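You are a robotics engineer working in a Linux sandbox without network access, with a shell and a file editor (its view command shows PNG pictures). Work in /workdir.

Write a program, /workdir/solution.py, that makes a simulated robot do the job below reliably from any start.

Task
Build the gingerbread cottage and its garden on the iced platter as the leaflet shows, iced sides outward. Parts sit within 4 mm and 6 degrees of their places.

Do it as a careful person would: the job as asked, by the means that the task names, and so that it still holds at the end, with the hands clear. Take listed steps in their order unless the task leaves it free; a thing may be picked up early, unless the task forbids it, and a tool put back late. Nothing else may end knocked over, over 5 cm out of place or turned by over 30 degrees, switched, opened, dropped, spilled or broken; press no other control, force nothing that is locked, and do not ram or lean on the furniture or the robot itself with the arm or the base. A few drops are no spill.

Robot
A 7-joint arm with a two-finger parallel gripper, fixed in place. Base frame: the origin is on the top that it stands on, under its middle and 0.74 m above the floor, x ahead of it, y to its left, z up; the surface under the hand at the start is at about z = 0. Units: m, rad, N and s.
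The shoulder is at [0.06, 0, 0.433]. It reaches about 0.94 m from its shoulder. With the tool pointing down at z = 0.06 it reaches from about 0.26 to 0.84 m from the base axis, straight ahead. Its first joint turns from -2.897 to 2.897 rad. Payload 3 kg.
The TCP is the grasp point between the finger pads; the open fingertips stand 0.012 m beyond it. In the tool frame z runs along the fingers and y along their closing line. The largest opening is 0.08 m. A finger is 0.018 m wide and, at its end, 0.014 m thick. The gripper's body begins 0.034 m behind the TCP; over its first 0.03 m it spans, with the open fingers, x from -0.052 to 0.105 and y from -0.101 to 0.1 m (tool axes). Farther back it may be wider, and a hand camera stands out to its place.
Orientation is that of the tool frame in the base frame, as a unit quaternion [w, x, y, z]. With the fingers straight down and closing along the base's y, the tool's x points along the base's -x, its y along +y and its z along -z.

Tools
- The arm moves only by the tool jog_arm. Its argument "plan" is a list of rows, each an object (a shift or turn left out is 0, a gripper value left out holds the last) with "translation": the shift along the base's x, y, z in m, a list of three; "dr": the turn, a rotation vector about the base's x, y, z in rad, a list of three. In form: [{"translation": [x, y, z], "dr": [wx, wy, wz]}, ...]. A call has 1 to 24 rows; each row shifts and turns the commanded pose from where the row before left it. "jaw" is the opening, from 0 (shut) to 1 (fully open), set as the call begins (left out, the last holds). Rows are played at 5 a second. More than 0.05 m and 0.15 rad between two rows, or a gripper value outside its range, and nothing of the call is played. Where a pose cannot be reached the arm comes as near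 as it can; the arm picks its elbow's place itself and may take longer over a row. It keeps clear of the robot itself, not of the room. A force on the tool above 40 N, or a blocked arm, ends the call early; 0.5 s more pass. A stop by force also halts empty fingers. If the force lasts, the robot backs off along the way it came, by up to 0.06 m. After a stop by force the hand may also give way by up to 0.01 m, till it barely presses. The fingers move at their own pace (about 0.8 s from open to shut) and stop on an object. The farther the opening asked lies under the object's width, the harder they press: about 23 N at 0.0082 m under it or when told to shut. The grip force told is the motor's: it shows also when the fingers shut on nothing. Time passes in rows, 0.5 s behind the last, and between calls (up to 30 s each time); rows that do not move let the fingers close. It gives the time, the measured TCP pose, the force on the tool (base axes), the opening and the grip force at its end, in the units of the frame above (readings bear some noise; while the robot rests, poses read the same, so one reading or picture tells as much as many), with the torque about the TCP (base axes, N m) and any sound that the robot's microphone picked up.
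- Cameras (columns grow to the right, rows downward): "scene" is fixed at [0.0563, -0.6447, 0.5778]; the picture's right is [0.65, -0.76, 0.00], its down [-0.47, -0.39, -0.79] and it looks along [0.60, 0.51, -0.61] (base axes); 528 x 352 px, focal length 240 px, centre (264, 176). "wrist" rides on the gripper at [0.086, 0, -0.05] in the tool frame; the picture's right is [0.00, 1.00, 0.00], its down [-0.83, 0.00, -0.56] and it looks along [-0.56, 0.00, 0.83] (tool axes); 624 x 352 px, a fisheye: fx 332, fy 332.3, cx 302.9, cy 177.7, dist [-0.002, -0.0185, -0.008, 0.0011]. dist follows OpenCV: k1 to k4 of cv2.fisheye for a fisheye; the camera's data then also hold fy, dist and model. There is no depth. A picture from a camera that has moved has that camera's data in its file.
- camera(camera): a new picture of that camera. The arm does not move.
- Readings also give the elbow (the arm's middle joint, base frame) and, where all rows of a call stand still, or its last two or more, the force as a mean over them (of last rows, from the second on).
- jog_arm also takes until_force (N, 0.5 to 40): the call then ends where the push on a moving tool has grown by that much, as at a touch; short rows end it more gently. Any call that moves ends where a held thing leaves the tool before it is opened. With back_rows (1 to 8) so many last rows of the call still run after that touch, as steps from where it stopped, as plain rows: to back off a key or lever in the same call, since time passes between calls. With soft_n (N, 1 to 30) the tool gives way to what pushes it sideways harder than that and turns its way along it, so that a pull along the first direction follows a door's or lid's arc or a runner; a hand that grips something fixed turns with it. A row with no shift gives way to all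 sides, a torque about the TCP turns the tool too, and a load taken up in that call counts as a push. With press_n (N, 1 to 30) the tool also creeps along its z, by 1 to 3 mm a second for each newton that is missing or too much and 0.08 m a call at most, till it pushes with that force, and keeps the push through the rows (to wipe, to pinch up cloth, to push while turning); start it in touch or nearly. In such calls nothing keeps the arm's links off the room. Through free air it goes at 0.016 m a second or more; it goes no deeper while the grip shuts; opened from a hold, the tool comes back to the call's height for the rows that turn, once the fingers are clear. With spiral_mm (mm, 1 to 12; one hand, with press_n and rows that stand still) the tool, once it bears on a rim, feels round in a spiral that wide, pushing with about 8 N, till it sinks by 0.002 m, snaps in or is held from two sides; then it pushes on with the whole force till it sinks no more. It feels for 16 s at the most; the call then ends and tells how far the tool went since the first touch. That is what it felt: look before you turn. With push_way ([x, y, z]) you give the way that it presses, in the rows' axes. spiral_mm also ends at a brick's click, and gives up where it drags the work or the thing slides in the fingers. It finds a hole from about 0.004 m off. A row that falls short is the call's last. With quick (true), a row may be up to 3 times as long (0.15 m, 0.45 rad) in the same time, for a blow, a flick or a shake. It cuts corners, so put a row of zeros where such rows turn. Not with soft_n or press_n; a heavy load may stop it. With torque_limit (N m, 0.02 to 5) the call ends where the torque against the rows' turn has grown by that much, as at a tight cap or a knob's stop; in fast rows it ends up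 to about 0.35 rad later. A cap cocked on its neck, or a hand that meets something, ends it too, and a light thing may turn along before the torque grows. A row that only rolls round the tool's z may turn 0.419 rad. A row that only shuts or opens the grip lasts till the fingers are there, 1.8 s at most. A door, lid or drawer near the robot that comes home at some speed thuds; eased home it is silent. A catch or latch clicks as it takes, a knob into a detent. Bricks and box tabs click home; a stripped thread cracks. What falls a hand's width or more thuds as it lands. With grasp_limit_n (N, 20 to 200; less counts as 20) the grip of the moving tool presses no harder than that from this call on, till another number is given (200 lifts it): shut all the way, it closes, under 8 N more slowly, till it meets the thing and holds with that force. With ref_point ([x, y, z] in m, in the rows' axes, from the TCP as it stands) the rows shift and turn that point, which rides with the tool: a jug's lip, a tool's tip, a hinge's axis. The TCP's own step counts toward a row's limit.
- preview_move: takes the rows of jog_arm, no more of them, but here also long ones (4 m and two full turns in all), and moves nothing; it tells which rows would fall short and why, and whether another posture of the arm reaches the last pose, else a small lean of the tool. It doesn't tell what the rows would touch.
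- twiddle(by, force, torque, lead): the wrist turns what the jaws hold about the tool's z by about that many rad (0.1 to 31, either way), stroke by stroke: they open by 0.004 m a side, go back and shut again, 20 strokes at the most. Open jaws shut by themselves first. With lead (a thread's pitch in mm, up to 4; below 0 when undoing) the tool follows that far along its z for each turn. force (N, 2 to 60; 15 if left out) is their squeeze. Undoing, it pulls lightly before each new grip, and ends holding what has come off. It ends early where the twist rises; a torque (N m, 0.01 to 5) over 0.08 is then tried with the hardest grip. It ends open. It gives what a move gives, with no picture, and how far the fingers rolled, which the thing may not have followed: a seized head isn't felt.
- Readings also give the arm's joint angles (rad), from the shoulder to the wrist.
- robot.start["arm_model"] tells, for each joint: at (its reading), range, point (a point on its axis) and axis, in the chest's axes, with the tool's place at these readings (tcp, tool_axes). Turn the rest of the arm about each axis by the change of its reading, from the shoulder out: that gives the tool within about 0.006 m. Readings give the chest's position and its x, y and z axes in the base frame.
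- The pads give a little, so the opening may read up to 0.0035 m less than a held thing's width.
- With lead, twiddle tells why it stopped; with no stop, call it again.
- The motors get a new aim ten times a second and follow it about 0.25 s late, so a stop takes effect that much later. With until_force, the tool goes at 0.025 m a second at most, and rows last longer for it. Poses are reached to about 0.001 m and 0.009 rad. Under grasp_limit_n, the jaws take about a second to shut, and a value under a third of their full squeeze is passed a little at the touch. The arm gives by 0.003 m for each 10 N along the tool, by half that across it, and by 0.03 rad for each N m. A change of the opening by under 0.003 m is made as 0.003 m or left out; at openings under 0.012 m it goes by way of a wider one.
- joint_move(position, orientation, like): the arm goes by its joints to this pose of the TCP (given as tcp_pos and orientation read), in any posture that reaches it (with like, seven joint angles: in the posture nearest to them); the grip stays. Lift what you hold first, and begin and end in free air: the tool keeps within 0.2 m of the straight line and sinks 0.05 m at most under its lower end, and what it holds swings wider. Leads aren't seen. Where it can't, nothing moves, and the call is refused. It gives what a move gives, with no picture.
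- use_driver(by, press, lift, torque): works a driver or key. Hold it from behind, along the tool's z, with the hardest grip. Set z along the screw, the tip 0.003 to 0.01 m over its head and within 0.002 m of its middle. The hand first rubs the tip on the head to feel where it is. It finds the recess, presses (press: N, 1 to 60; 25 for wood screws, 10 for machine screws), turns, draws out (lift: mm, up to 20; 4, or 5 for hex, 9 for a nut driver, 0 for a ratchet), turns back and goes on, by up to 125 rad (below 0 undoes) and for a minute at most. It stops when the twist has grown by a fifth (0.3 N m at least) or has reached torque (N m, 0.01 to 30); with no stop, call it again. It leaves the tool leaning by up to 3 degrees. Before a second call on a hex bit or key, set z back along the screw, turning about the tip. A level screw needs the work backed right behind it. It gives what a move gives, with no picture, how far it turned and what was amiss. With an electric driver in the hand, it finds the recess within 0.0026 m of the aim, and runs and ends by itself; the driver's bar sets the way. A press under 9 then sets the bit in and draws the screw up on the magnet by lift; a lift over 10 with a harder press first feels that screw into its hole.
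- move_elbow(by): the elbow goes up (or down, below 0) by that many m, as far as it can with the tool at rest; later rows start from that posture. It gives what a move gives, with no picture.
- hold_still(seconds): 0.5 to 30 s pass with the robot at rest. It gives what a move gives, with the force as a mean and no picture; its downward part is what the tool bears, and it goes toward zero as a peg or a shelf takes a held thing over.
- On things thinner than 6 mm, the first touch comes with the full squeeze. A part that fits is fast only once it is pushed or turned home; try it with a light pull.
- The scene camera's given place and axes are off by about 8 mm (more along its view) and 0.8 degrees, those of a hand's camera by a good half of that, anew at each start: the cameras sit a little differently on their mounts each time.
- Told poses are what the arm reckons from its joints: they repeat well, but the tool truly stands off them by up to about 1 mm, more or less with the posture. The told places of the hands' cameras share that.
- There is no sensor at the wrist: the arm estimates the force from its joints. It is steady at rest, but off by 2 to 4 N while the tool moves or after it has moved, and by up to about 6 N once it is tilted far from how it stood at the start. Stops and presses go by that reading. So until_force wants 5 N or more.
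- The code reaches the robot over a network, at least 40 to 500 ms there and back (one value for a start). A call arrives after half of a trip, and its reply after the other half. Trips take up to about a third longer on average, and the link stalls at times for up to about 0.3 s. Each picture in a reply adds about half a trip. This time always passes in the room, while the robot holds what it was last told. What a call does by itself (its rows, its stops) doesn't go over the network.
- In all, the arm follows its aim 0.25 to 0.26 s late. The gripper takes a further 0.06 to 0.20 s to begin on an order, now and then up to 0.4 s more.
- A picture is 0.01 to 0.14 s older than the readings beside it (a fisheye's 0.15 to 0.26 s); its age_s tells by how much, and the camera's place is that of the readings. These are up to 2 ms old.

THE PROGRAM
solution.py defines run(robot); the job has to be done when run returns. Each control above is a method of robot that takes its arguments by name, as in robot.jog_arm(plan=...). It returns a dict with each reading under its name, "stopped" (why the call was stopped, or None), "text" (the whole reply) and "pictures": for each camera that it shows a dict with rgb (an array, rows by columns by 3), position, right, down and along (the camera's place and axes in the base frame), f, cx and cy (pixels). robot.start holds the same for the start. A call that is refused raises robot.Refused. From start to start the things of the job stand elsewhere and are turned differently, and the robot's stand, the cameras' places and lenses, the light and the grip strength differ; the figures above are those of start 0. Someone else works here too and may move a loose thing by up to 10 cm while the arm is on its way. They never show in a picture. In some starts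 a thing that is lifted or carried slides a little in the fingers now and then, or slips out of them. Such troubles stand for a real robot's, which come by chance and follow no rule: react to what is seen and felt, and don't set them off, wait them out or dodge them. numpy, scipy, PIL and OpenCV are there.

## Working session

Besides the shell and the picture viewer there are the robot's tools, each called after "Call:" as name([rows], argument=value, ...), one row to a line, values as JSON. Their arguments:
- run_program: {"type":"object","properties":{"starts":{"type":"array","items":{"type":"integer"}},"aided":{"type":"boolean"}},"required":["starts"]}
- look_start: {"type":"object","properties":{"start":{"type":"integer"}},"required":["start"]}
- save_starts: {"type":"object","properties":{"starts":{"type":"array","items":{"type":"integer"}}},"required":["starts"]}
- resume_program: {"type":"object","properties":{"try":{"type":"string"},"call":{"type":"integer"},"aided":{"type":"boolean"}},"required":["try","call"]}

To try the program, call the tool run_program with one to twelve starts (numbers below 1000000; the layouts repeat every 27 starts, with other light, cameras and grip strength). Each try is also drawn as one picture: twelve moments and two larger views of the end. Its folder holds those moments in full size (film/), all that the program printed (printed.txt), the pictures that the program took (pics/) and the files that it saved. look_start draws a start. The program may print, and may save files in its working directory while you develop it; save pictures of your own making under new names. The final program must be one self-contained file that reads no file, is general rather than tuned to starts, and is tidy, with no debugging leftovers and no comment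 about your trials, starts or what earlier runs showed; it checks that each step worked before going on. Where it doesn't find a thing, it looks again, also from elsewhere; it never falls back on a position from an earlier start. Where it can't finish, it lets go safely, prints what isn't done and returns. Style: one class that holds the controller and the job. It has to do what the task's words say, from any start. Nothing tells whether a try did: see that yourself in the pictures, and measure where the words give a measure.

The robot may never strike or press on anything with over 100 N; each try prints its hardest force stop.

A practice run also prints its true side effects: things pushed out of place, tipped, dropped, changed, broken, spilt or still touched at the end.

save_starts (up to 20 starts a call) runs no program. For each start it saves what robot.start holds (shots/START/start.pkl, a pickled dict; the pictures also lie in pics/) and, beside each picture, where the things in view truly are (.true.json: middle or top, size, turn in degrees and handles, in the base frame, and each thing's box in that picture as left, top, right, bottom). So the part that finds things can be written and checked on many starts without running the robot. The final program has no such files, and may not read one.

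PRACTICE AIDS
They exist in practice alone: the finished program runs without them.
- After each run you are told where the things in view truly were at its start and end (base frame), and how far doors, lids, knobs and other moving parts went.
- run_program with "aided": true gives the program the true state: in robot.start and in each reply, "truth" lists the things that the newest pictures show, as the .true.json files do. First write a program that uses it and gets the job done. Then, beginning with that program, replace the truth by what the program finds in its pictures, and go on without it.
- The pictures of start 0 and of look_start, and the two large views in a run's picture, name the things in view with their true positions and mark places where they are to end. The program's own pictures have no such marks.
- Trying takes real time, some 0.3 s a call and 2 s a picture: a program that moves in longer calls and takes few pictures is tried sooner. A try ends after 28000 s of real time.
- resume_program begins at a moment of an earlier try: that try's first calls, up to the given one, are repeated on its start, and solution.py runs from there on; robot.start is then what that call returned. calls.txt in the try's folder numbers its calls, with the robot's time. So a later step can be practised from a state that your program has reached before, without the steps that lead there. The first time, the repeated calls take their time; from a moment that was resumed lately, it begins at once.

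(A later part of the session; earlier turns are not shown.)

```bash
cd /workdir; cat src/d_class.py | sed -n 1,420p
```

```text
# ---------------------------------------------------------------- the controller and the job

class Dropped(Exception):
    """The held part has left the fingers."""


class Stuck(Exception):
    """A move or a grip did not work out; the step may be tried again."""


FIXED = np.zeros(6)
LOOSE = np.array([4, 4, 4, 0.07, 0.07, 0.07])
TRIES = 16  # actions that one step of the leaflet may take
PATIENCE = 4  # how often the same trouble may come up in one step
GRIPS = 4  # how many grips a lollipop bears
BACK = 45.0  # how far the hand draws back to be clear of a part
SAG = 16.0  # room kept under a carried part, in case it slides in the fingers
COMFORT = 520.0  # distance from the shoulder's axis at which the hand turns most freely


def slack_of(part, upright):
    return LOOSE * (1, 1, 0.02 if upright and KINDS[part.name].rack else 1, not upright, not upright, 1)


class CottageBuilder:
    def __init__(self, robot):
        self.robot = robot
        self.rng = np.random.default_rng(0)
        self.mount = np.eye(4)  # the hand camera's true pose in its told frame
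        self.offset = np.zeros(3)  # from the tool's told place to where the camera's told place puts it
        self.arm_error = np.eye(4)  # takes the told pose of the tool to its true one, hereabouts
        self.platter = self.leaflet = self.held = self.board_colour = None
        self.furniture, self.racks, self.parts = [], [], []
        start, model = robot.start, robot.start["arm_model"]
        chest = frame(*np.array(start["chest position"]) * 1000)
        chest[:3, :3] = np.array(start["chest axes"]).T
        self.home_joints, self.limits = np.array(model["at"]), np.array(model["range"])
        self.pivots = carry_points(chest, np.array(model["point"]) * 1000)
        self.axes = unit(np.array(model["axis"]) @ chest[:3, :3].T)
        self.crosses = np.array([np.cross(np.eye(3), axis) for axis in self.axes])
        self.home_tool = frame(*np.array(model["tcp"]) * 1000)
        self.home_tool[:3, :3] = np.array(model["tool_axes"]).T
        self.home_tool = chest @ self.home_tool
        self.note(start)
        self.camera_to_tool = inv(make_view(start["pictures"]["wrist"], self.mount).told) @ self.told

    # ------------------------------------------------------------ the arm's geometry

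    def forward(self, joints):
        """The tool's pose, and a point on and the direction of each joint's axis."""
        angles = (joints - self.home_joints)[:, None, None]
        turns = np.eye(3) + np.sin(angles) * self.crosses + (1 - np.cos(angles)) * self.crosses @ self.crosses
        link, points, axes = np.eye(4), np.empty((7, 3)), np.empty((7, 3))
        for i in range(7):
            points[i], axes[i] = link[:3, :3] @ self.pivots[i] + link[:3, 3], link[:3, :3] @ self.axes[i]
            link[:3, :3] = link[:3, :3] @ turns[i]
            link[:3, 3] = points[i] - link[:3, :3] @ self.pivots[i]
        return link @ self.home_tool, points, axes

    def inverse(self, pose, joints):
        """Joint angles near the given ones for a pose, and how far they keep from their limits (rad)."""
        low, high = self.limits.T
        for count in range(60):
            tool, points, axes = self.forward(joints)
            error = np.r_[(pose[:3, 3] - tool[:3, 3]) / 1000, 0.3 * cv2.Rodrigues(pose[:3, :3] @ tool[:3, :3].T)[0].ravel()]
            jacobian = np.r_[np.cross(axes, tool[:3, 3] - points).T / 1000, 0.3 * axes.T]
            pseudo = jacobian.T @ inv(jacobian @ jacobian.T + 1e-4 * np.eye(6))
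            ease = -0.6 * ((2 * joints - low - high) / (high - low)) ** 7 - 0.1 * joints * (np.arange(7) == 2)
            step = pseudo @ error + (ease - pseudo @ jacobian @ ease) * (count < 50)
            if abs(step).max() < 1e-3:
                break
            joints = np.clip(joints + step * min(1, 0.4 / abs(step).max()), low, high)
        elbow_bend, elbow_swing = joints[3] - 0.47, 1 - abs(joints[2])
        return joints, min((joints - low).min(), (high - joints).min(), elbow_bend, elbow_swing) if norm(error) < 1e-3 else -1

    def posture(self, pose):
        heading = np.arctan2(pose[1, 3], pose[0, 3] - self.pivots[0, 0])
        return max((self.inverse(pose, np.array([heading, 0.3, 0, 2, 0, 0.8, roll])) for roll in (-2.6, -0.8, 1)),
                   key=lambda found: found[1])

    def reachable(self, pose, spare=0.08):
        joints, margin = self.posture(pose)
        return margin > spare and self.arm_room(joints) > 5

    # ------------------------------------------------------------ keeping clear

    def scenery(self, without=None):
        return self.furniture + self.racks + [p for p in self.parts if p.found and p is not self.held and p is not without]

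    def obstacles(self, without=None):
        return self.scenery(without) + ([self.leaflet] if self.leaflet else [])

    def room(self, tool, enough, opening=None, without=None, laden=False):
        """How far the hand at that pose (if laden, with what it holds) is from everything else, up to enough."""
        movers = [Record(shape=fingers(round(min(80, opening or self.opening))), pose=tool), Record(shape=PALM, pose=tool)]
        if laden and self.held:
            movers += [Record(shape=self.held.shape, pose=shifted(tool @ self.held.in_hand, -UP * sag)) for sag in (0, SAG)]
        return clearance(movers, self.obstacles(without), enough)

    def arm_room(self, joints):
        points = self.forward(joints)[1]
        links = [Record(shape=ARM_LINK, pose=frame(*(points[5] + (points[3] - points[5]) * k))) for k in (0, 0.25, 0.5)]
        return clearance(links, self.obstacles(), 20)

    def route(self, start, goal, spin=0.0):
        """Poses from start to goal, turning by about spin, and no higher than it takes to clear everything."""
        swing = Rotation.from_rotvec(turn_between(start, goal))
        yaw = 2 * np.arctan2(*swing.as_quat()[2:])
        yaw += 2 * np.pi * np.round((spin - yaw) / (2 * np.pi))
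        lean = (Rotation.from_rotvec(-yaw * UP) * swing).as_rotvec()
        count = int(max(1, np.ceil(max(norm(goal[:2, 3] - start[:2, 3]) / 15, abs(yaw) / 0.12, norm(lean) / 0.1))))
        margin = 12 if not self.held else 30 if self.held.slid else 9
        poses = []
        for share in np.linspace(0, 1, count + 1):
            pose = twist(np.r_[0, 0, 0, share * yaw * UP]) @ twist(np.r_[0, 0, 0, share * lean]) @ start
            pose[:3, 3] = np.r_[(start + share * (goal - start))[:2, 3], min(start[2, 3], goal[2, 3])]
            while (room := self.room(pose, margin, laden=True)) < margin:
                pose[2, 3] += max(3, margin - room)
            poses.append(pose)
        heights = ndimage.maximum_filter1d([pose[2, 3] for pose in poses], 3)
        heights[0], heights[-1] = max(heights[0], start[2, 3]), max(heights[-1], goal[2, 3])
        heights = np.minimum(np.maximum.accumulate(heights), np.maximum.accumulate(heights[::-1])[::-1])
        for pose, height in zip(poses, heights):
            pose[2, 3] = height
        return poses + [goal]

    # ------------------------------------------------------------ moving

    def note(self, reply):
        self.aim = self.told = frame(*np.array(reply["tcp_pos"]) * 1000 + self.offset)
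        self.told[:3, :3] = Rotation.from_quat(np.roll(reply["orientation"], -1)).as_matrix()
        self.joints, self.opening, self.squeeze = np.array(reply["joint angles"]), reply["opening"] * 1000, reply["gripper_force"]

    @property
    def tool(self):
        return self.arm_error @ self.told

    def grips(self, hold):
        return max(0.45 * hold.width, hold.width - 8) < self.opening < hold.width + 3.5 and self.squeeze > 0.8

    def act(self, control, **arguments):
        """Runs a control of the robot; tells whether it ran to its end."""
        try:
            reply = control(**arguments)
        except self.robot.Refused as refusal:
            raise Stuck(str(refusal)) from refusal
        self.note(reply)
        if self.held and not self.grips(self.held.grip):
            part, self.held = self.held, None
            back = (part.taken_from - self.tool)[:3, 3]
            part.pose, part.found = shifted(self.tool @ part.in_hand, back * min(1, 55 / norm(back))), False
            raise Dropped("it slipped from the fingers")
        return not reply["stopped"]

    def follow(self, poses, step=40, **options):
        """Takes the tool through the poses at up to step mm a row; tells whether nothing stopped it."""
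        rows, aim = [], self.aim
        for pose in poses:
            pose = inv(self.arm_error) @ pose
            move = motion(aim, pose)
            if abs(move).max() > 1e-6:
                count = int(np.ceil(max(norm(move[:3]) / step, norm(move[3:]) / min(0.14, step / 100))))
                rows += [{"translation": list(move[:3] / count / 1000), "dr": list(move[3:] / count)}] * count
            aim = pose
        rows += [{}] * (1 if rows else 3)
        if not all(self.act(self.robot.jog_arm, plan=rows[i:i + 24], **options) for i in range(0, len(rows), 24)):
            return False
        distance, angle = gap(self.told, aim)
        if distance < 1.5 and angle < 0.8:  # the joints' own play is not worth chasing in full
            self.aim = twist(0.6 * motion(self.told, aim), self.told[:3, 3]) @ self.told
        return True

    def set_jaws(self, opening):
        if abs(min(opening, 80) - self.opening) > 3:
            self.follow([], jaw=min(1.0, opening / 80))

    def slide_to(self, goal, spin=0.0):
        self.follow(self.route(self.tool, goal, spin), 20 if self.held else 40)
        distance, angle = gap(self.tool, goal)
        return distance < 5 and angle < 3

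    def perch(self, pose, joints, height):
        """A pose well above the given one that the same posture reaches, and its joint angles."""
        pose = shifted(pose, UP * max(0, height - pose[2, 3]))
        outward = pose[:2, 3] - self.pivots[0, :2]
        for radius in np.linspace(max(norm(outward), 330), COMFORT, 12):
            pose[:2, 3] = self.pivots[0, :2] + unit(outward) * radius
            found, margin = self.inverse(pose, joints)
            if margin > 0.06:
                break
        return pose, found

    def hop(self, joints, splits=3):
        """Goes to these joint angles, in shorter moves where a long one is refused."""
        pose = self.forward(joints)[0]
        try:
            self.act(self.robot.joint_move, position=list(pose[:3, 3] / 1000), like=list(joints),
                     orientation=list(np.roll(Rotation.from_matrix(pose[:3, :3]).as_quat(), 1)))
        except Stuck:
            if not splits:
                raise
            self.hop((self.joints + joints) / 2, splits - 1)
            self.hop(joints, splits - 1)

    def swing_to(self, goal, joints):
        """Goes up, changes the arm's posture by its joints and comes down at the goal."""
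        for count, height in product((2, 3, 5), range(230, 520, 55)):
            (start, first), (_, last) = self.perch(self.tool, self.joints, height), self.perch(goal, joints, height)
            stops = [self.perch(self.forward(angles)[0], angles, height)[1] for angles in np.linspace(first, last, count)[1:-1]] + [last]
            if all(self.room(self.forward(angles)[0], 35, laden=True) >= 35
                   for leg in zip([first] + stops, stops) for angles in np.linspace(*leg, 13)):
                if gap(self.tool, start)[0] > 5:
                    self.slide_to(start)
                for stop in stops:
                    self.hop(stop)
                break
        return self.slide_to(goal)

    def joints_for(self, goal):
        """Joint angles for a pose: near the present ones, unless another posture has much more to spare."""
        (joints, margin), (near, near_margin) = self.posture(goal), self.inverse(goal, self.joints)
        return near if near_margin > min(0.25, margin - 0.05) else joints

    def travel(self, goal):
        """Takes the hand to a pose in free air."""
        joints = self.joints_for(goal)
        change = joints - self.joints
        if (self.held or abs(change).max() < 0.8) and self.slide_to(goal, change[0] + change[2] - change[6]):
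            return
        if not self.swing_to(goal, joints):
            raise Stuck("the hand did not get to where it should")

    # ------------------------------------------------------------ looking

    def look(self):
        view = make_view(self.robot.camera(camera="wrist")["pictures"]["wrist"], self.mount)
        view.fingers, view.hand, view.to_tool = fingers(round(self.opening)), self.told, inv(view.pose) @ self.told
        return view if self.board_colour is None else classify(view, self.board_colour)

    def look_from(self, eye, target):
        """A picture of target from eye, or from as near to it as the arm gets."""
        outward = eye[:2] - self.pivots[0, :2]
        for pull in np.linspace(0, 1, 9):
            at = eye + np.r_[unit(outward) * (COMFORT - norm(outward)), 60] * pull
            along, options = unit(target - at), []
            for heading in np.radians([0, 90, 180, 270]):
                right = unit(np.cross(self.platter.pose[:3, :2] @ [np.cos(heading), np.sin(heading)], along))
                camera = frame(*at)
                camera[:3, :3] = np.array([right, np.cross(along, right), along]).T
                tool = camera @ self.camera_to_tool
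                if tool[2, 2] < -0.72 and self.room(tool, 25) >= 25 and self.reachable(tool, 0.2):
                    options.append(tool)
            if options:
                with suppress(Stuck):
                    self.travel(min(options, key=lambda tool: norm(self.joints_for(tool) - self.joints)))
                break
        return self.look()

    def on_platter(self, *point):
        return carry_points(self.platter.pose, point)

    def find_platter(self):
        """Looks down from several places till the platter's beads show."""
        self.follow([shifted(self.tool, UP * max(0, 400 - self.tool[2, 3]))], jaw=0.3)
        for radius, heading in product((500, 380, 620), (10, 45, -25, 80, -60)):
            self.travel(frame(yaw=heading) @ frame(radius, 0, 420, pitch=205))
            view = self.look()
            score, pose = spot_platter(view)
            if score > 0.35:
                colour = board_colour_in(view, pose)
                found = sight_platter(classify(view, colour), pose)
                if found.share > 0.4 and found.matched > 150:
                    self.platter, self.board_colour = found, colour
                    return
        raise Stuck("the iced platter was not found")

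    def calibrate(self):
        """Finds how the camera sits on the hand, and the platter's exact pose, from views all round it."""
        rough = self.platter.pose
        rough = frame(*rough[:2, 3], 0, np.degrees(np.arctan2(rough[1, 0], rough[0, 0])))
        self.furniture = [self.platter, Record(shape=shape([box((-120, 200), (-390, 390), (0, BOARD_TOP), BOARD, 8)]), pose=rough),
                          Record(shape=shape([box((-600, 210), (-600, 600), (-40, 0), OTHER, 50)]), pose=rough)]
        self.leaflet = Record(shape=LEAFLET_ROOM, pose=rough)
        beads, sightings, views = BEADS[::7], [], []
        for heading, lean, distance in ((0, 15, 270), (-90, 40, 220), (90, 40, 220), (180, 15, 220), (180, 45, 230)):
            tools = [rough @ frame(10, 0, PLATTER_TOP, heading) @ frame(pitch=less - lean) @ frame(z=distance, yaw=90, roll=180)
                     @ self.camera_to_tool for less in (0, 12, 24)]
            with suppress(Stuck, StopIteration):
                self.travel(next(filter(self.reachable, tools)))
            view = self.look()
            seen = max((sight_platter(view, guess) for guess in (rough, spot_platter(view)[1])), key=lambda seen: seen.share)
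            if seen.share > 0.55:
                views.append(view)
                sightings.append(carry_points(inv(view.told) @ seen.pose, beads))
        if len(views) < 3:
            raise Stuck("the platter was not seen well enough")

        def misfit(x):
            where = carry_points(rough @ twist(x[6:]), beads)
            return np.concatenate([(carry_points(view.told @ twist(x[:6]), seen) - where).ravel() / 2.5
                                   for view, seen in zip(views, sightings)]
                                  + [x / [5, 5, 5, 0.01, 0.01, 0.01, 50, 50, 0.5, 0.002, 0.002, 1]])

        x = least_squares(misfit, np.zeros(12), x_scale=np.repeat([1, 0.005, 1, 0.005], 3)).x
        self.mount = twist(x[:6])
        for body in self.furniture:
            body.pose = rough @ twist(x[6:])
        rows = np.concatenate([np.c_[view.hand[:3, :3], np.eye(3)] for view in views] + [0.3 * np.eye(6)[3:]])
        apart = np.concatenate([(view.told - view.hand)[:3, 3] for view in views] + [np.zeros(3)])
        self.offset = np.linalg.lstsq(rows, apart, rcond=None)[0][3:]
        self.aim = self.told = shifted(self.told, self.offset)
        for view in views:
            view.pose = view.told @ self.mount
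            view.to_tool = inv(view.pose) @ shifted(view.hand, self.offset)
        self.board_colour = board_colour_in(views[0], self.platter.pose)
        return [classify(view, self.board_colour) for view in views]

    def views_round(self, x, y, turn=0):
        """Pictures of a spot (in the platter's frame) from above and from four sides."""
        target = self.on_platter(x, y, 30)
        eyes = [frame(x, y, 0, turn) @ [dx, dy, z, 1] for dx, dy, z in
                ((-150, -60, 310), (-40, 130, 300), (0, 0, 340), (50, -130, 300), (160, 50, 280))]
        return [self.look_from(self.on_platter(*eye[:3]), target) for eye in eyes]

    def best_match(self, candidates, views, upright):
        """Fits (part, pose) candidates to the views; gives the part that matches best its pose, and returns it."""
        fits = []
        for part, part.pose in candidates:
            rack = [Record(shape=KINDS[part.name].rack, pose=part.pose)] if upright and KINDS[part.name].rack else []
            fit(views, [(part, slack_of(part, upright))], self.scenery(part) + rack, (8, 6, 4, 3, 2), (0, 0))
            sunk = -clearance([part], self.scenery(part), 0)
            fits.append((part.matched * part.share * (1 - ramp(sunk, 2, 12)), part, part.matched, part.share, part.pose))
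        _, part, part.matched, part.share, part.pose = max(fits, key=lambda found: found[0])
        return part

    def recognise(self, views, upright):
        """Gives the parts that are not yet found the poses in which the views show them."""
        corner, size = (frame(-125, -395), (330, 790, 145)) if upright else (frame(-230, -500), (460, 1000, 180))
        hull = carve(views, self.scenery(), self.leaflet, self.platter.pose @ corner, size)
        for body in self.scenery()[len(self.furniture):]:
            erase(hull, body, 3)
        tried, guesses, fresh = {name: [] for name in KINDS}, {}, []
        while kinds := {part.name: part for part in self.parts if not part.found and len(tried[part.name]) < 7}:
            guesses = {name: guesses.get(name) or seek(name, hull, upright, self.rng, tried[name]) for name in kinds}
            name = max(kinds, key=lambda n: (guesses[n][0] - 0.2) * KINDS[n].shape.radius ** 0.5)
            best, pose = guesses.pop(name)
            if best < 0.25:
                break
            poses = [pose]
            while len(poses) < (2 if upright else 6) and (
                    rival := seek(name, hull, upright, self.rng, tried[name] + poses))[0] > 0.7 * best:
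                poses.append(rival[1])
            alike = [part for part in kinds.values() if KINDS[part.name].rack is KINDS[name].rack and upright] or [kinds[name]]
            last = [] if upright or kinds[name].pose is None else [kinds[name].pose]
            part = self.best_match(product(alike, poses + last), views, upright)
            part.found = part.share > 0.33 and part.matched > 60
            if part.found:
                fresh.append(part)
                erase(hull, part, 9)
                guesses = {name: (score, pose) for name, (score, pose) in guesses.items() if pose is not None
                           and norm(carry_points(pose, KINDS[name].shape.centre) - centre_of(part)) > 70}
            else:
                tried[name] += poses + [pose]
        return self.confirm(fresh, views, upright)

    def confirm(self, fresh, views, upright):
        """Adjusts the views and freshly found parts to each other; keeps those that then match, each the right way round."""
        racks = {part: Record(shape=KINDS[part.name].rack, pose=part.pose) for part in fresh if upright and KINDS[part.name].rack}
        known = [self.platter] + [part for part in self.parts if part.found and part not in fresh]
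        fit(views, [(body, FIXED) for body in known] + [(part, slack_of(part, upright)) for part in fresh],
            self.furniture[1:] + self.racks + list(racks.values()), drift=(1.0, 0.003))
        for part in fresh:
            part.found, part.views = (part.share > 0.42, []) if upright else (part.share > 0.5, list(views))
            if part.found and part in racks:
                racks[part].pose = part.pose
                self.racks.append(racks[part])
        fresh = [part for part in fresh if part.found]
        for first, second in combinations(fresh, 2):
            if {first.name, second.name} in LOOK_ALIKES:
                self.tell_apart(first, second, views)
        for part in fresh:
            if part.name == "candy stick":
                part.pose = rolled_upright(part)
            if not KINDS[part.name].two_faced and iced_side(part, views, self.scenery()) < 0:
                part.pose = part.pose @ frame(yaw=180)
            if part.home is None:
                part.home = part.pose
        return fresh

    def tell_apart(self, first, second, views):
        """Lets two parts of like outline change places if the ground shows through them so."""
        vote = 0
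        for view, sign in product(views, (1, -1)):
            shown = render(view, self.scenery() + [hand_in(view)])[2]
            first.pose, second.pose = second.pose, first.pose
            open_here = np.isin(shown, (BOARD, WALNUT, OTHER)) & (render(view, self.scenery() + [hand_in(view)])[2] == DOUGH)
            covered = np.where(shown == BOARD, view.like[BOARD][::2, ::2], view.like[DOUGH][::2, ::2]) - 0.5
            vote += sign * covered[open_here].sum()
        if vote > 0:
            first.pose, second.pose = second.pose, first.pose

    def survey(self, views):
        """Finds every part of the kit on the board."""
        self.parts = [Record(name=name, shape=sort.shape, pose=None, found=False, place=None, home=None, gripped=0, views=[], missed=[])
                      for name, sort in KINDS.items() for _ in range(sort.count)]
        for turn in (0, 90):
            views = views + self.views_round(40, 280, turn) + self.views_round(40, -280, turn)
            for upright in (True, True, False)[:3 if turn else 2]:
                self.recognise(views, upright)
                if all(part.found for part in self.parts):
                    return

    def track_platter(self, views):
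        """Follows the platter, with what stands on it, where it has been pushed."""
        views = [view for view in views if norm((view.pose - self.platter.pose)[:2, 3]) < 200]
        if len(views) < 3:
            return
        for pose in chain([self.platter.pose], (spot_platter(view)[1] for view in views)):
```

```bash
cd /workdir; cat src/d_class.py | sed -n 420,810p
```

```text
        for pose in chain([self.platter.pose], (spot_platter(view)[1] for view in views)):
            seen = Record(shape=self.platter.shape, pose=pose)
            fit(views, [(seen, [8, 8, 0, 0, 0, 0.03])], self.scenery()[1:], (12, 8, 5, 3, 2), (0, 0))
            if seen.share > 0.45 or seen.expected < 400:
                break
        if seen.share > 0.45 and seen.matched > 400 and max(gap(seen.pose, self.platter.pose, bead)[0] for bead in BEADS) > 2:
            push = seen.pose @ inv(self.platter.pose)
            for body in [self.platter] + [part for part in self.parts if part.place]:
                body.pose = push @ body.pose

    def review(self, views):
        """Holds all known parts against the views, and looks closer at those that do not match."""
        self.track_platter(views)
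        known = [part for part in self.parts if part.found]
        fit(views, [(body, FIXED) for body in [self.platter] + known], self.furniture[1:] + self.racks, (5, 3, 2))
        for part in [part for part in known if part.expected > 100 and part.share < 0.3]:
            with suppress(Stuck):
                self.inspect(part)

    def spot_of(self, part):
        return carry_points(inv(self.platter.pose), centre_of(part))[:2]

    def find_again(self, part):
        """Searches for a part round where it was last, and then all over the board."""
        self.follow([shifted(self.tool, UP * max(0, 200 - self.tool[2, 3]))], 10)
        self.set_jaws(25)
        last = np.zeros(2) if part.pose is None else self.spot_of(part)
        turn = self.rng.uniform(0, 90)
        for spot in sorted([last, (40, 0), (40, 280), (40, -280), (-150, 0)], key=lambda spot: norm(last - spot)):
            views = self.views_round(*spot, turn)
            self.review(views)
            if fresh := self.recognise(views, False):
                views += self.views_round(*self.spot_of(fresh[0]), turn + 90)
                for glimpsed in fresh:
                    glimpsed.found = False
                self.recognise(views, False)
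            if part.found:
                return
        raise Stuck(f"the {part.name} was not found")

    def register(self, views, part=None):
        """Learns the arm's error hereabouts from the platter and what stands on it; with part, measures that too."""
        anchors = [self.platter] + [p for p in self.parts if p.place and p is not part]
        others = [body for body in self.scenery(part) if not any(body is anchor for anchor in anchors)]
        if self.held:
            others.append(Record(shape=self.held.shape, pose=self.told @ self.held.in_hand))
        fit(views, [(body, FIXED) for body in anchors] + ([(part, LOOSE)] if part else []), others,
            (12, 8, 5, 3, 2, 2) if part else (6, 4, 3, 2))
        self.arm_error = views[-1].pose @ inv(views[-1].told @ self.mount)

    def locate(self, part, views):
        """Fits a part's pose to new views and to those taken since it was last touched.

        One that was set at its place is only taken to have left it if another pose matches clearly better.
        """
        before = part.pose
        for other in self.parts:
            other.views = other.views + views if other is part else []
        self.register(part.views, part)
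        if part.share < 0.7:
            guesses = [frame(z=7, pitch=pitch, roll=roll) @ frame(z=-7) for pitch, roll in product((-19, -10, 0, 10, 19), (-11, 0, 11))]
            guesses += [frame(y=y) for y in (-18, -9, 9, 18)]
            self.best_match(product([part], [part.pose] + [before @ guess for guess in guesses]), part.views, False)
            self.register(part.views, part)
        stayed = Record(shape=part.shape, pose=before)
        for body in (stayed, part):
            fit(views, [(body, FIXED)], self.scenery(part), ())
        if part.place and part.matched * part.share <= 1.6 * stayed.matched * stayed.share and stayed.share > 0.22:
            part.pose = before
        elif part.share < (0.37 if part.pose[2, 2] > 0.9 else 0.5):
            part.pose, part.found, part.place, part.views = before, False, None, []
            raise Stuck(f"the {part.name} is not where it was")
        elif self.hole_of(part) is not None:
            self.true_up(part)
        if part.place and not self.sits(part, part.place):
            part.place = None

    def hole_of(self, part):
        """The middle of the floor of the hole that a lollipop stands in, or None."""
        floors = [self.on_platter(*spot, PLATTER_TOP) for spot in GUMDROPS] + [r.pose[:3, 3] for r in self.racks if r.shape is HOLDER]
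        if KINDS[part.name].rack is HOLDER and part.pose[2, 2] > 0.9:
            return next((floor for floor in floors if norm(floor - part.pose[:3, 3]) < 6), None)

    def true_up(self, part):
        """Sharpens a lollipop's pose: it balances plumb till it is touched, and then rests against its hole's rim."""
        floor, head = self.hole_of(part), carry_points(part.pose, HEAD * UP)
        off = (head - floor) * (1, 1, 0)
        plumb = not part.gripped and part.pose[2, 2] > np.cos(np.radians(4.5))
        axis = UP if plumb else unit(head - floor - RIM * UP - unit(off) * min(norm(off), PLAY))
        part.pose = twist(np.r_[0, 0, 0, np.cross(part.pose[:3, 2], axis)], head) @ part.pose
        part.pose[2, 3] = floor[2]

    def inspect(self, part):
        """Measures a part's pose from above."""
        face, foot = part.pose[:3, 0] * (1 if part.pose[2, 0] > -0.3 else -1), part.pose[:3, 1]
        eyes = [centre_of(part) + 185 * unit(UP + out * face + along * foot) for out, along in ((0.45, -0.45), (0.45, 0.45), (-0.3, 0))]
        part.views = []
        self.locate(part, [self.look_from(eye, centre_of(part)) for eye in eyes])

    def measure(self, part, hold):
        """Measures a part's pose from both sides of where the hand takes it."""
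        views = []
        for side in sorted((-55, 55), key=lambda y: gap(self.tool, part.pose @ hold.pose @ frame(y=y))[0]):
            for back, rise in ((55, 0), (55, 30), (80, 40), (60, 80), (100, 80)):
                pose = shifted(part.pose @ hold.pose @ frame(y=side, z=-back), UP * rise)
                if self.room(pose, 12) >= 12 and self.reachable(pose):
                    self.travel(pose)
                    views.append(self.look())
                    break
            else:
                views.append(self.look_from(centre_of(part) + 200 * UP + side * (part.pose @ hold.pose)[:3, 1], centre_of(part)))
        self.locate(part, views)

    # ------------------------------------------------------------ picking and placing

    def has_room(self, part, tool, opening):
        return (tool[2, 2] < -0.3 and self.room(tool, 1, opening, part) > -0.5
                and all(self.room(tool @ frame(z=-back), 2, opening, part) > 0.5 for back in (15, 30, BACK)))

    def can_hold(self, part, hold, *spots):
        """Whether the hand gets to and away from the part at these spots with that grip; each spot keeps the answers."""
        tests = (lambda tool: self.has_room(part, tool, hold.width + 9),
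                 lambda tool: self.reachable(tool) and self.reachable(tool @ frame(z=-BACK), 0.05))
        for (stage, test), spot in product(enumerate(tests), spots):
            if (hold, stage) not in spot.holds:
                spot.holds[hold, stage] = test(spot.pose @ hold.pose)
            if not spot.holds[hold, stage]:
                return False
        return True

    def transfer(self, part, start, holds, goals):
        """The best and most upright of the grips that takes a part from start to one of the goals, and that goal; or None."""
        options = [(hold.cost + round((start.pose[2] + goal.pose[2]) @ hold.pose[:, 2], 1), hold, goal) for hold in holds
                   if start.pose[2] @ hold.pose[:, 2] < -0.3 for goal in goals if goal.pose[2] @ hold.pose[:, 2] < -0.3]
        return next(((hold, goal) for _, hold, goal in sorted(options, key=lambda option: option[0])
                     if self.can_hold(part, hold, start, goal)), None)

    def goals(self, part, target):
        turn = self.platter.pose[:3, :3]
        return [place(part.name, self.platter.pose @ target.pose @ frame(yaw=yaw), target.depth, turn @ target.way, target.above)
                for yaw in (0, 180)[:1 + KINDS[part.name].two_faced]]

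    def rests(self, part):
        """The ways in which a part can stand in the free racks, or else lie where it was found."""
        if not KINDS[part.name].rack:
            yield place(part.name, part.home, 5)
        taken = [centre_of(p)[:2] for p in self.parts if p.found and p is not part]
        free = [rack for rack in self.racks if rack.shape is KINDS[part.name].rack
                and all(norm(spot - rack.pose[:2, 3]) > 30 for spot in taken)]
        yaws = range(0, 360, 30 if KINDS[part.name].rack is HOLDER else 180)
        for rack, roll, yaw in product(sorted(free, key=lambda rack: gap(rack.pose, part.pose)[0]), KINDS[part.name].rolls, yaws):
            corners = carry_points(frame(roll=roll), part.shape.corners)
            seat = frame(0, -(corners[:, 1].min() + corners[:, 1].max()) / 2, -corners[:, 2].min(), roll=roll)
            yield place(part.name, rack.pose @ frame(yaw=yaw) @ seat, rack.shape.high[2])

    def beds(self, part):
        """Level spots on the board, the platter or empty racks where a part can lie flat, the nearer ones first."""
        eye = self.on_platter(0, 0, 1e4)
        rays = unit(self.on_platter(*product(range(-190, 205, 3), range(-460, 460, 3), [0])) - eye)
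        depth, owner, _ = cast(eye, rays, self.obstacles(part))
        ground = eye + rays * depth[:, None] + np.outer(owner >= len(self.furniture + self.racks), 50 * UP)
        flat = frame(pitch=-90 * np.sign(part.pose[2, 0])) @ frame(*-part.shape.cloud.mean(0))
        spots = [self.platter.pose @ frame(*spot) for spot in product(range(-80, 161, 20), range(-330, 331, 30), [0], range(0, 360, 30))]
        compass = [[1, 1, 0, -1, -1, -1, 0, 1], [0, 1, 1, 1, 0, -1, -1, -1]]
        for spot in sorted(spots, key=lambda spot: norm(spot[:3, 3] - centre_of(part)) + self.rng.uniform(0, 150)):
            near = ground[(abs(ground[:, :2] - spot[:2, 3]) < part.shape.radius).all(1)]
            under = near[depth_inside(part.shape.solids, carry_points(inv(spot @ flat), near) * (0, 1, 1)) > -3]
            top = under[:, 2].max()
            if top < 40 and ((under[under[:, 2] > top - 2.5, :2] - spot[:2, 3]) @ compass).max(0).min() > 10:
                yield place(part.name, shifted(spot @ flat, UP * (top + 4 - spot[2, 3])), 3)

    def to_bed(self, part, here, holds, ends):
        """A grip across the rim, and a clear spot to lay the part on from which a leaning grip raises it to one of the ends."""
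        across = list(islice((hold for hold in holds if not hold.by_faces and self.can_hold(part, hold, here)), 30))
        side = np.sign(part.pose[2, 0])
        raising = list(islice((hold for hold in grips_of(part.name) if across and -0.85 < side * hold.pose[0, 2] < -0.5
                               and (side * carry_points(hold.pose, PALM.corners)[:, 0]).min() > -2
                               and any(self.can_hold(part, hold, end) for end in ends)), 3))
        for bed in self.beds(part) if raising else ():
            around = [place(part.name, shifted(bed.pose, off), 0) for off in product((3, -3), (3, -3), [0])]
            if any(self.can_hold(part, hold, *around) for hold in raising) and (found := self.transfer(part, here, across, [bed])):
                return found

    def plan(self, part, goals):
        """A grip and where to take the part with it: to a goal, or else to a rack or a clear spot for a better grip."""
        here, grips = place(part.name, part.pose, 0), grips_of(part.name)
        if found := self.transfer(part, here, [hold for hold in KINDS[part.name].grips if hold not in part.missed], goals):
            return found
        holds = [hold for hold in grips if hold not in part.missed and self.has_room(part, part.pose @ hold.pose, hold.width + 9)]
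        firm = [hold for hold in grips if hold.by_faces and hold.cost < 2]
        ends, passed, rests = goals, [], list(self.rests(part))
        while holds and ends:
            if found := self.transfer(part, here, holds, ends) or passed and self.to_bed(part, here, holds, passed + ends):
                return found
            passed += ends
            ends = [rest for rest in rests if rest not in passed and self.transfer(part, rest, firm, ends)]
        raise Stuck(f"no grip takes the {part.name} to its place")

    def pick(self, part, hold):
        tool = part.pose @ hold.pose
        self.set_jaws(hold.width + next((extra for extra in (18, 12) if self.has_room(part, tool, hold.width + extra)), 9))
        self.travel(tool @ frame(z=-BACK))
        self.follow([tool], 5, until_force=10)
        if gap(self.tool, tool)[0] < 3:
            self.follow([], jaw=0, grasp_limit_n=20)
        part.views = []
        if not self.grips(hold):
            self.let_go(part, hold)
            part.found, part.place = False, None
            raise Stuck(f"the fingers did not close on the {part.name}")
        off = inv(self.tool) @ part.pose @ hold.pose
        part.in_hand = frame(off[0, 3], 0, off[2, 3], pitch=np.degrees(np.arctan2(off[0, 2], off[2, 2]))) @ inv(hold.pose)
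        part.grip, part.place, part.taken_from, part.slid, self.held = hold, None, part.pose, False, part
        part.gripped += 1
        if self.hole_of(part) is not None:
            self.follow([shifted(self.tool, part.pose[:3, 2] * 18)], 3)
        lift = 6
        while lift < 100 and clearance([Record(shape=part.shape, pose=shifted(part.pose, UP * lift))], self.obstacles(), 5) < 5:
            lift += 2
        self.follow([shifted(tool, UP * lift)], 5)

    def let_go(self, part, hold):
        """Opens as far as there is room, so that the fingers do not drag the part, and draws back."""
        self.held = None
        openings = [min(80, hold.width + extra) for extra in ((26, 20, 14, 8) if KINDS[part.name].rack is HOLDER else (8,))]
        self.follow([], jaw=next((wide for wide in openings if self.room(self.tool, 2, wide, part) > 1), openings[-1]) / 80)
        self.follow([self.tool @ frame(z=-BACK)], 8)

    def put(self, part, goal):
        """Lowers the held part into the goal, feeling for the way in where it catches, and lets go of it."""
        landing = goal.pose @ frame(*goal.above)
        across = landing[:3, 0]
        first, second = (np.cross(goal.way, across), across)[::1 if part.grip.by_faces else -1]
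        first = landing[:3, 1] if goal.above.any() else first
        nudges = [first * k for k in (0, 1.2, -1.2, 2.4, -2.4)] + [second * k for k in (1.2, -1.2)]

        def tool(height, nudge=0.0):
            return shifted(landing, goal.way * height + nudge) @ inv(part.in_hand)

        height = goal.depth + SAG + 8
        self.travel(tool(height))
        for count, nudge in enumerate(nudges):
            if count < 2:
                self.register([self.look()])
            self.follow([tool(height, nudge)], 5)
            if height < 15 or self.follow([tool(10, nudge)], 3, until_force=10):
                self.follow([tool(0, nudge)], 2, until_force=10)
            height = (self.tool - tool(0))[:3, 3] @ goal.way
            if height < (2.5 if goal.depth < 12 else 7):
                return self.settle(part, goal)
            part.slid = height > goal.depth + 3
            if part.slid:
                break
            height += 4
            self.follow([tool(height, nudge)], 2)
        self.follow([shifted(self.tool, goal.way * max(0, goal.depth + SAG + 8 - height))], 4)
        raise Stuck(f"the {part.name} slid in the fingers" if part.slid else f"the {part.name} does not go home")

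    def settle(self, part, goal):
        """Lets go of a part that has got to its goal."""
        if goal.above.any():
            self.follow([goal.pose @ inv(part.in_hand)], 1, until_force=6)
        part.pose = self.tool @ part.in_hand
        if self.hole_of(part) is not None:
            self.balance(part, shifted(goal.pose @ inv(part.in_hand), UP * max(0, (part.pose - goal.pose)[2, 3] - 1)))
        self.let_go(part, part.grip)

    def balance(self, part, seat):
        """Presses a lollipop on the floor of its hole and eases the grip, so that it stays upright.

        One that leaned when it was taken is first trued against the hole's wall, and left standing there.
        """
        aside = part.pose[:3, 1] * 1.6 * (part.taken_from[2, 2] < 0.999)
        if aside.any():
            self.follow([shifted(seat, 2 * UP - 1.6 * aside)], 1)
            self.follow([shifted(seat, 2 * UP + aside)], 1)
        self.follow([shifted(seat, aside - 1.2 * UP)], 1)
        self.held = None
        self.follow([], jaw=(self.opening + 2.8) / 80)
        self.follow([])

    def put_back(self, part):
        """Sets the held part down in its rack, or where it was taken from if the hand does not get there so."""
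        homes = sorted((part.home, part.home @ frame(yaw=180)), key=lambda pose: gap(pose, part.taken_from)[1])
        home = next((pose for pose in homes if self.can_hold(part, part.grip, place(part.name, pose, 0))), part.taken_from)
        self.travel(shifted(home, UP * 55) @ inv(part.in_hand))
        self.follow([home @ inv(part.in_hand)], 2, until_force=10)
        part.pose, part.found = home, not part.slid
        self.let_go(part, part.grip)

    # ------------------------------------------------------------ the job

    def nearest_goal(self, part, target):
        return min(self.goals(part, target), key=lambda goal: gap(part.pose, goal.pose)[1])

    def sits(self, part, target):
        distance, angle = gap(part.pose, self.nearest_goal(part, target).pose, part.shape.centre)
        return distance < 3 and angle < 4.5

    def in_the_way(self, part, target):
        """The uppermost other part that bars the way to one of the leaflet's places, if any."""
        goal = self.goals(part, target)[0]
        path = [Record(shape=part.shape, pose=shifted(goal.pose, goal.way * height)) for height in (6, 20, 45)]
        barring = [other for other in self.parts if other is not part and clearance(path, [other], 0) < -2.5]
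        return max(barring, key=lambda other: centre_of(other)[2], default=None)

    def move(self, part, goals):
        hold, goal = self.plan(part, goals)
        planned = part.pose
        self.measure(part, hold)
        if gap(planned @ hold.pose, part.pose @ hold.pose)[0] > 5:
            raise Stuck(f"the {part.name} has shifted")
        part.missed.append(hold)
        self.pick(part, hold)
        self.put(part, goal)
        part.missed = []

    def advance(self, target):
        """Does the next thing that one of the leaflet's steps needs, and looks at what came of it."""
        if self.held:
            self.put_back(self.held)
            self.review(self.views_round(0, 0))
            return
        for part in self.parts:
            if not part.found:
                self.find_again(part)
                return
        spot = self.on_platter(*target.pose[:3, 3])
        part = min((p for p in self.parts if p.name == target.name and not p.place),
                   key=lambda p: (norm(p.pose[:3, 3] - spot) > 30, gap(p.pose, p.home)[0] < 10, norm(centre_of(p)[:2])))
        if not self.sits(part, target):
            if other := self.in_the_way(part, target):
                self.move(other, list(self.rests(other)))
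                self.inspect(other)
                return
            self.move(part, self.goals(part, target))
        part.place = target if self.sits(part, target) else None
        self.inspect(part)

    def open_steps(self):
        return [target for target in LEAFLET if not any(part.place is target for part in self.parts)]

    def next_steps(self):
        """The open steps, but for a lollipop that leans in its gumdrop and would break if it were gripped yet again."""
        spared = [part.name for part in self.parts if part.found and part is not self.held and part.gripped >= GRIPS
                  and (floor := self.hole_of(part)) is not None and floor[2] > PLATTER_TOP - 5]
        return [target for target in self.open_steps() if target.name not in spared]

    def check_all(self):
        self.set_jaws(25)
        self.review(self.views_round(0, 0))
        for part in self.parts:
            if part.place and self.hole_of(part) is not None:
                self.inspect(part)

    def assemble(self):
        """Works through the leaflet's steps, always at the first one that is open, and checks the whole at the end."""
        tries, troubles = Counter(), Counter()
        while steps := self.next_steps():
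            tries[steps[0]] += 1
            if tries[steps[0]] > TRIES:
                raise Stuck(f"the {steps[0].name} does not stay at its place")
            try:
                self.advance(steps[0])
                if not self.next_steps():
                    self.check_all()
            except (Dropped, Stuck) as trouble:
                troubles[steps[0], str(trouble)] += 1
                if troubles[steps[0], str(trouble)] == PATIENCE:
                    raise Stuck(str(trouble)) from trouble

    def build(self):
        try:
            self.find_platter()
            self.survey(self.calibrate())
            self.assemble()
        except Stuck as trouble:
            print("Stopped:", trouble)
        with suppress(Dropped, Stuck):
            if self.held:
                self.put_back(self.held)
        with suppress(Dropped, Stuck):
            self.follow([shifted(self.tool, UP * max(0, 260 - self.tool[2, 3]))], 10)
        if self.open_steps():
            print("Not in place:", ", ".join(target.name for target in self.open_steps()))
```

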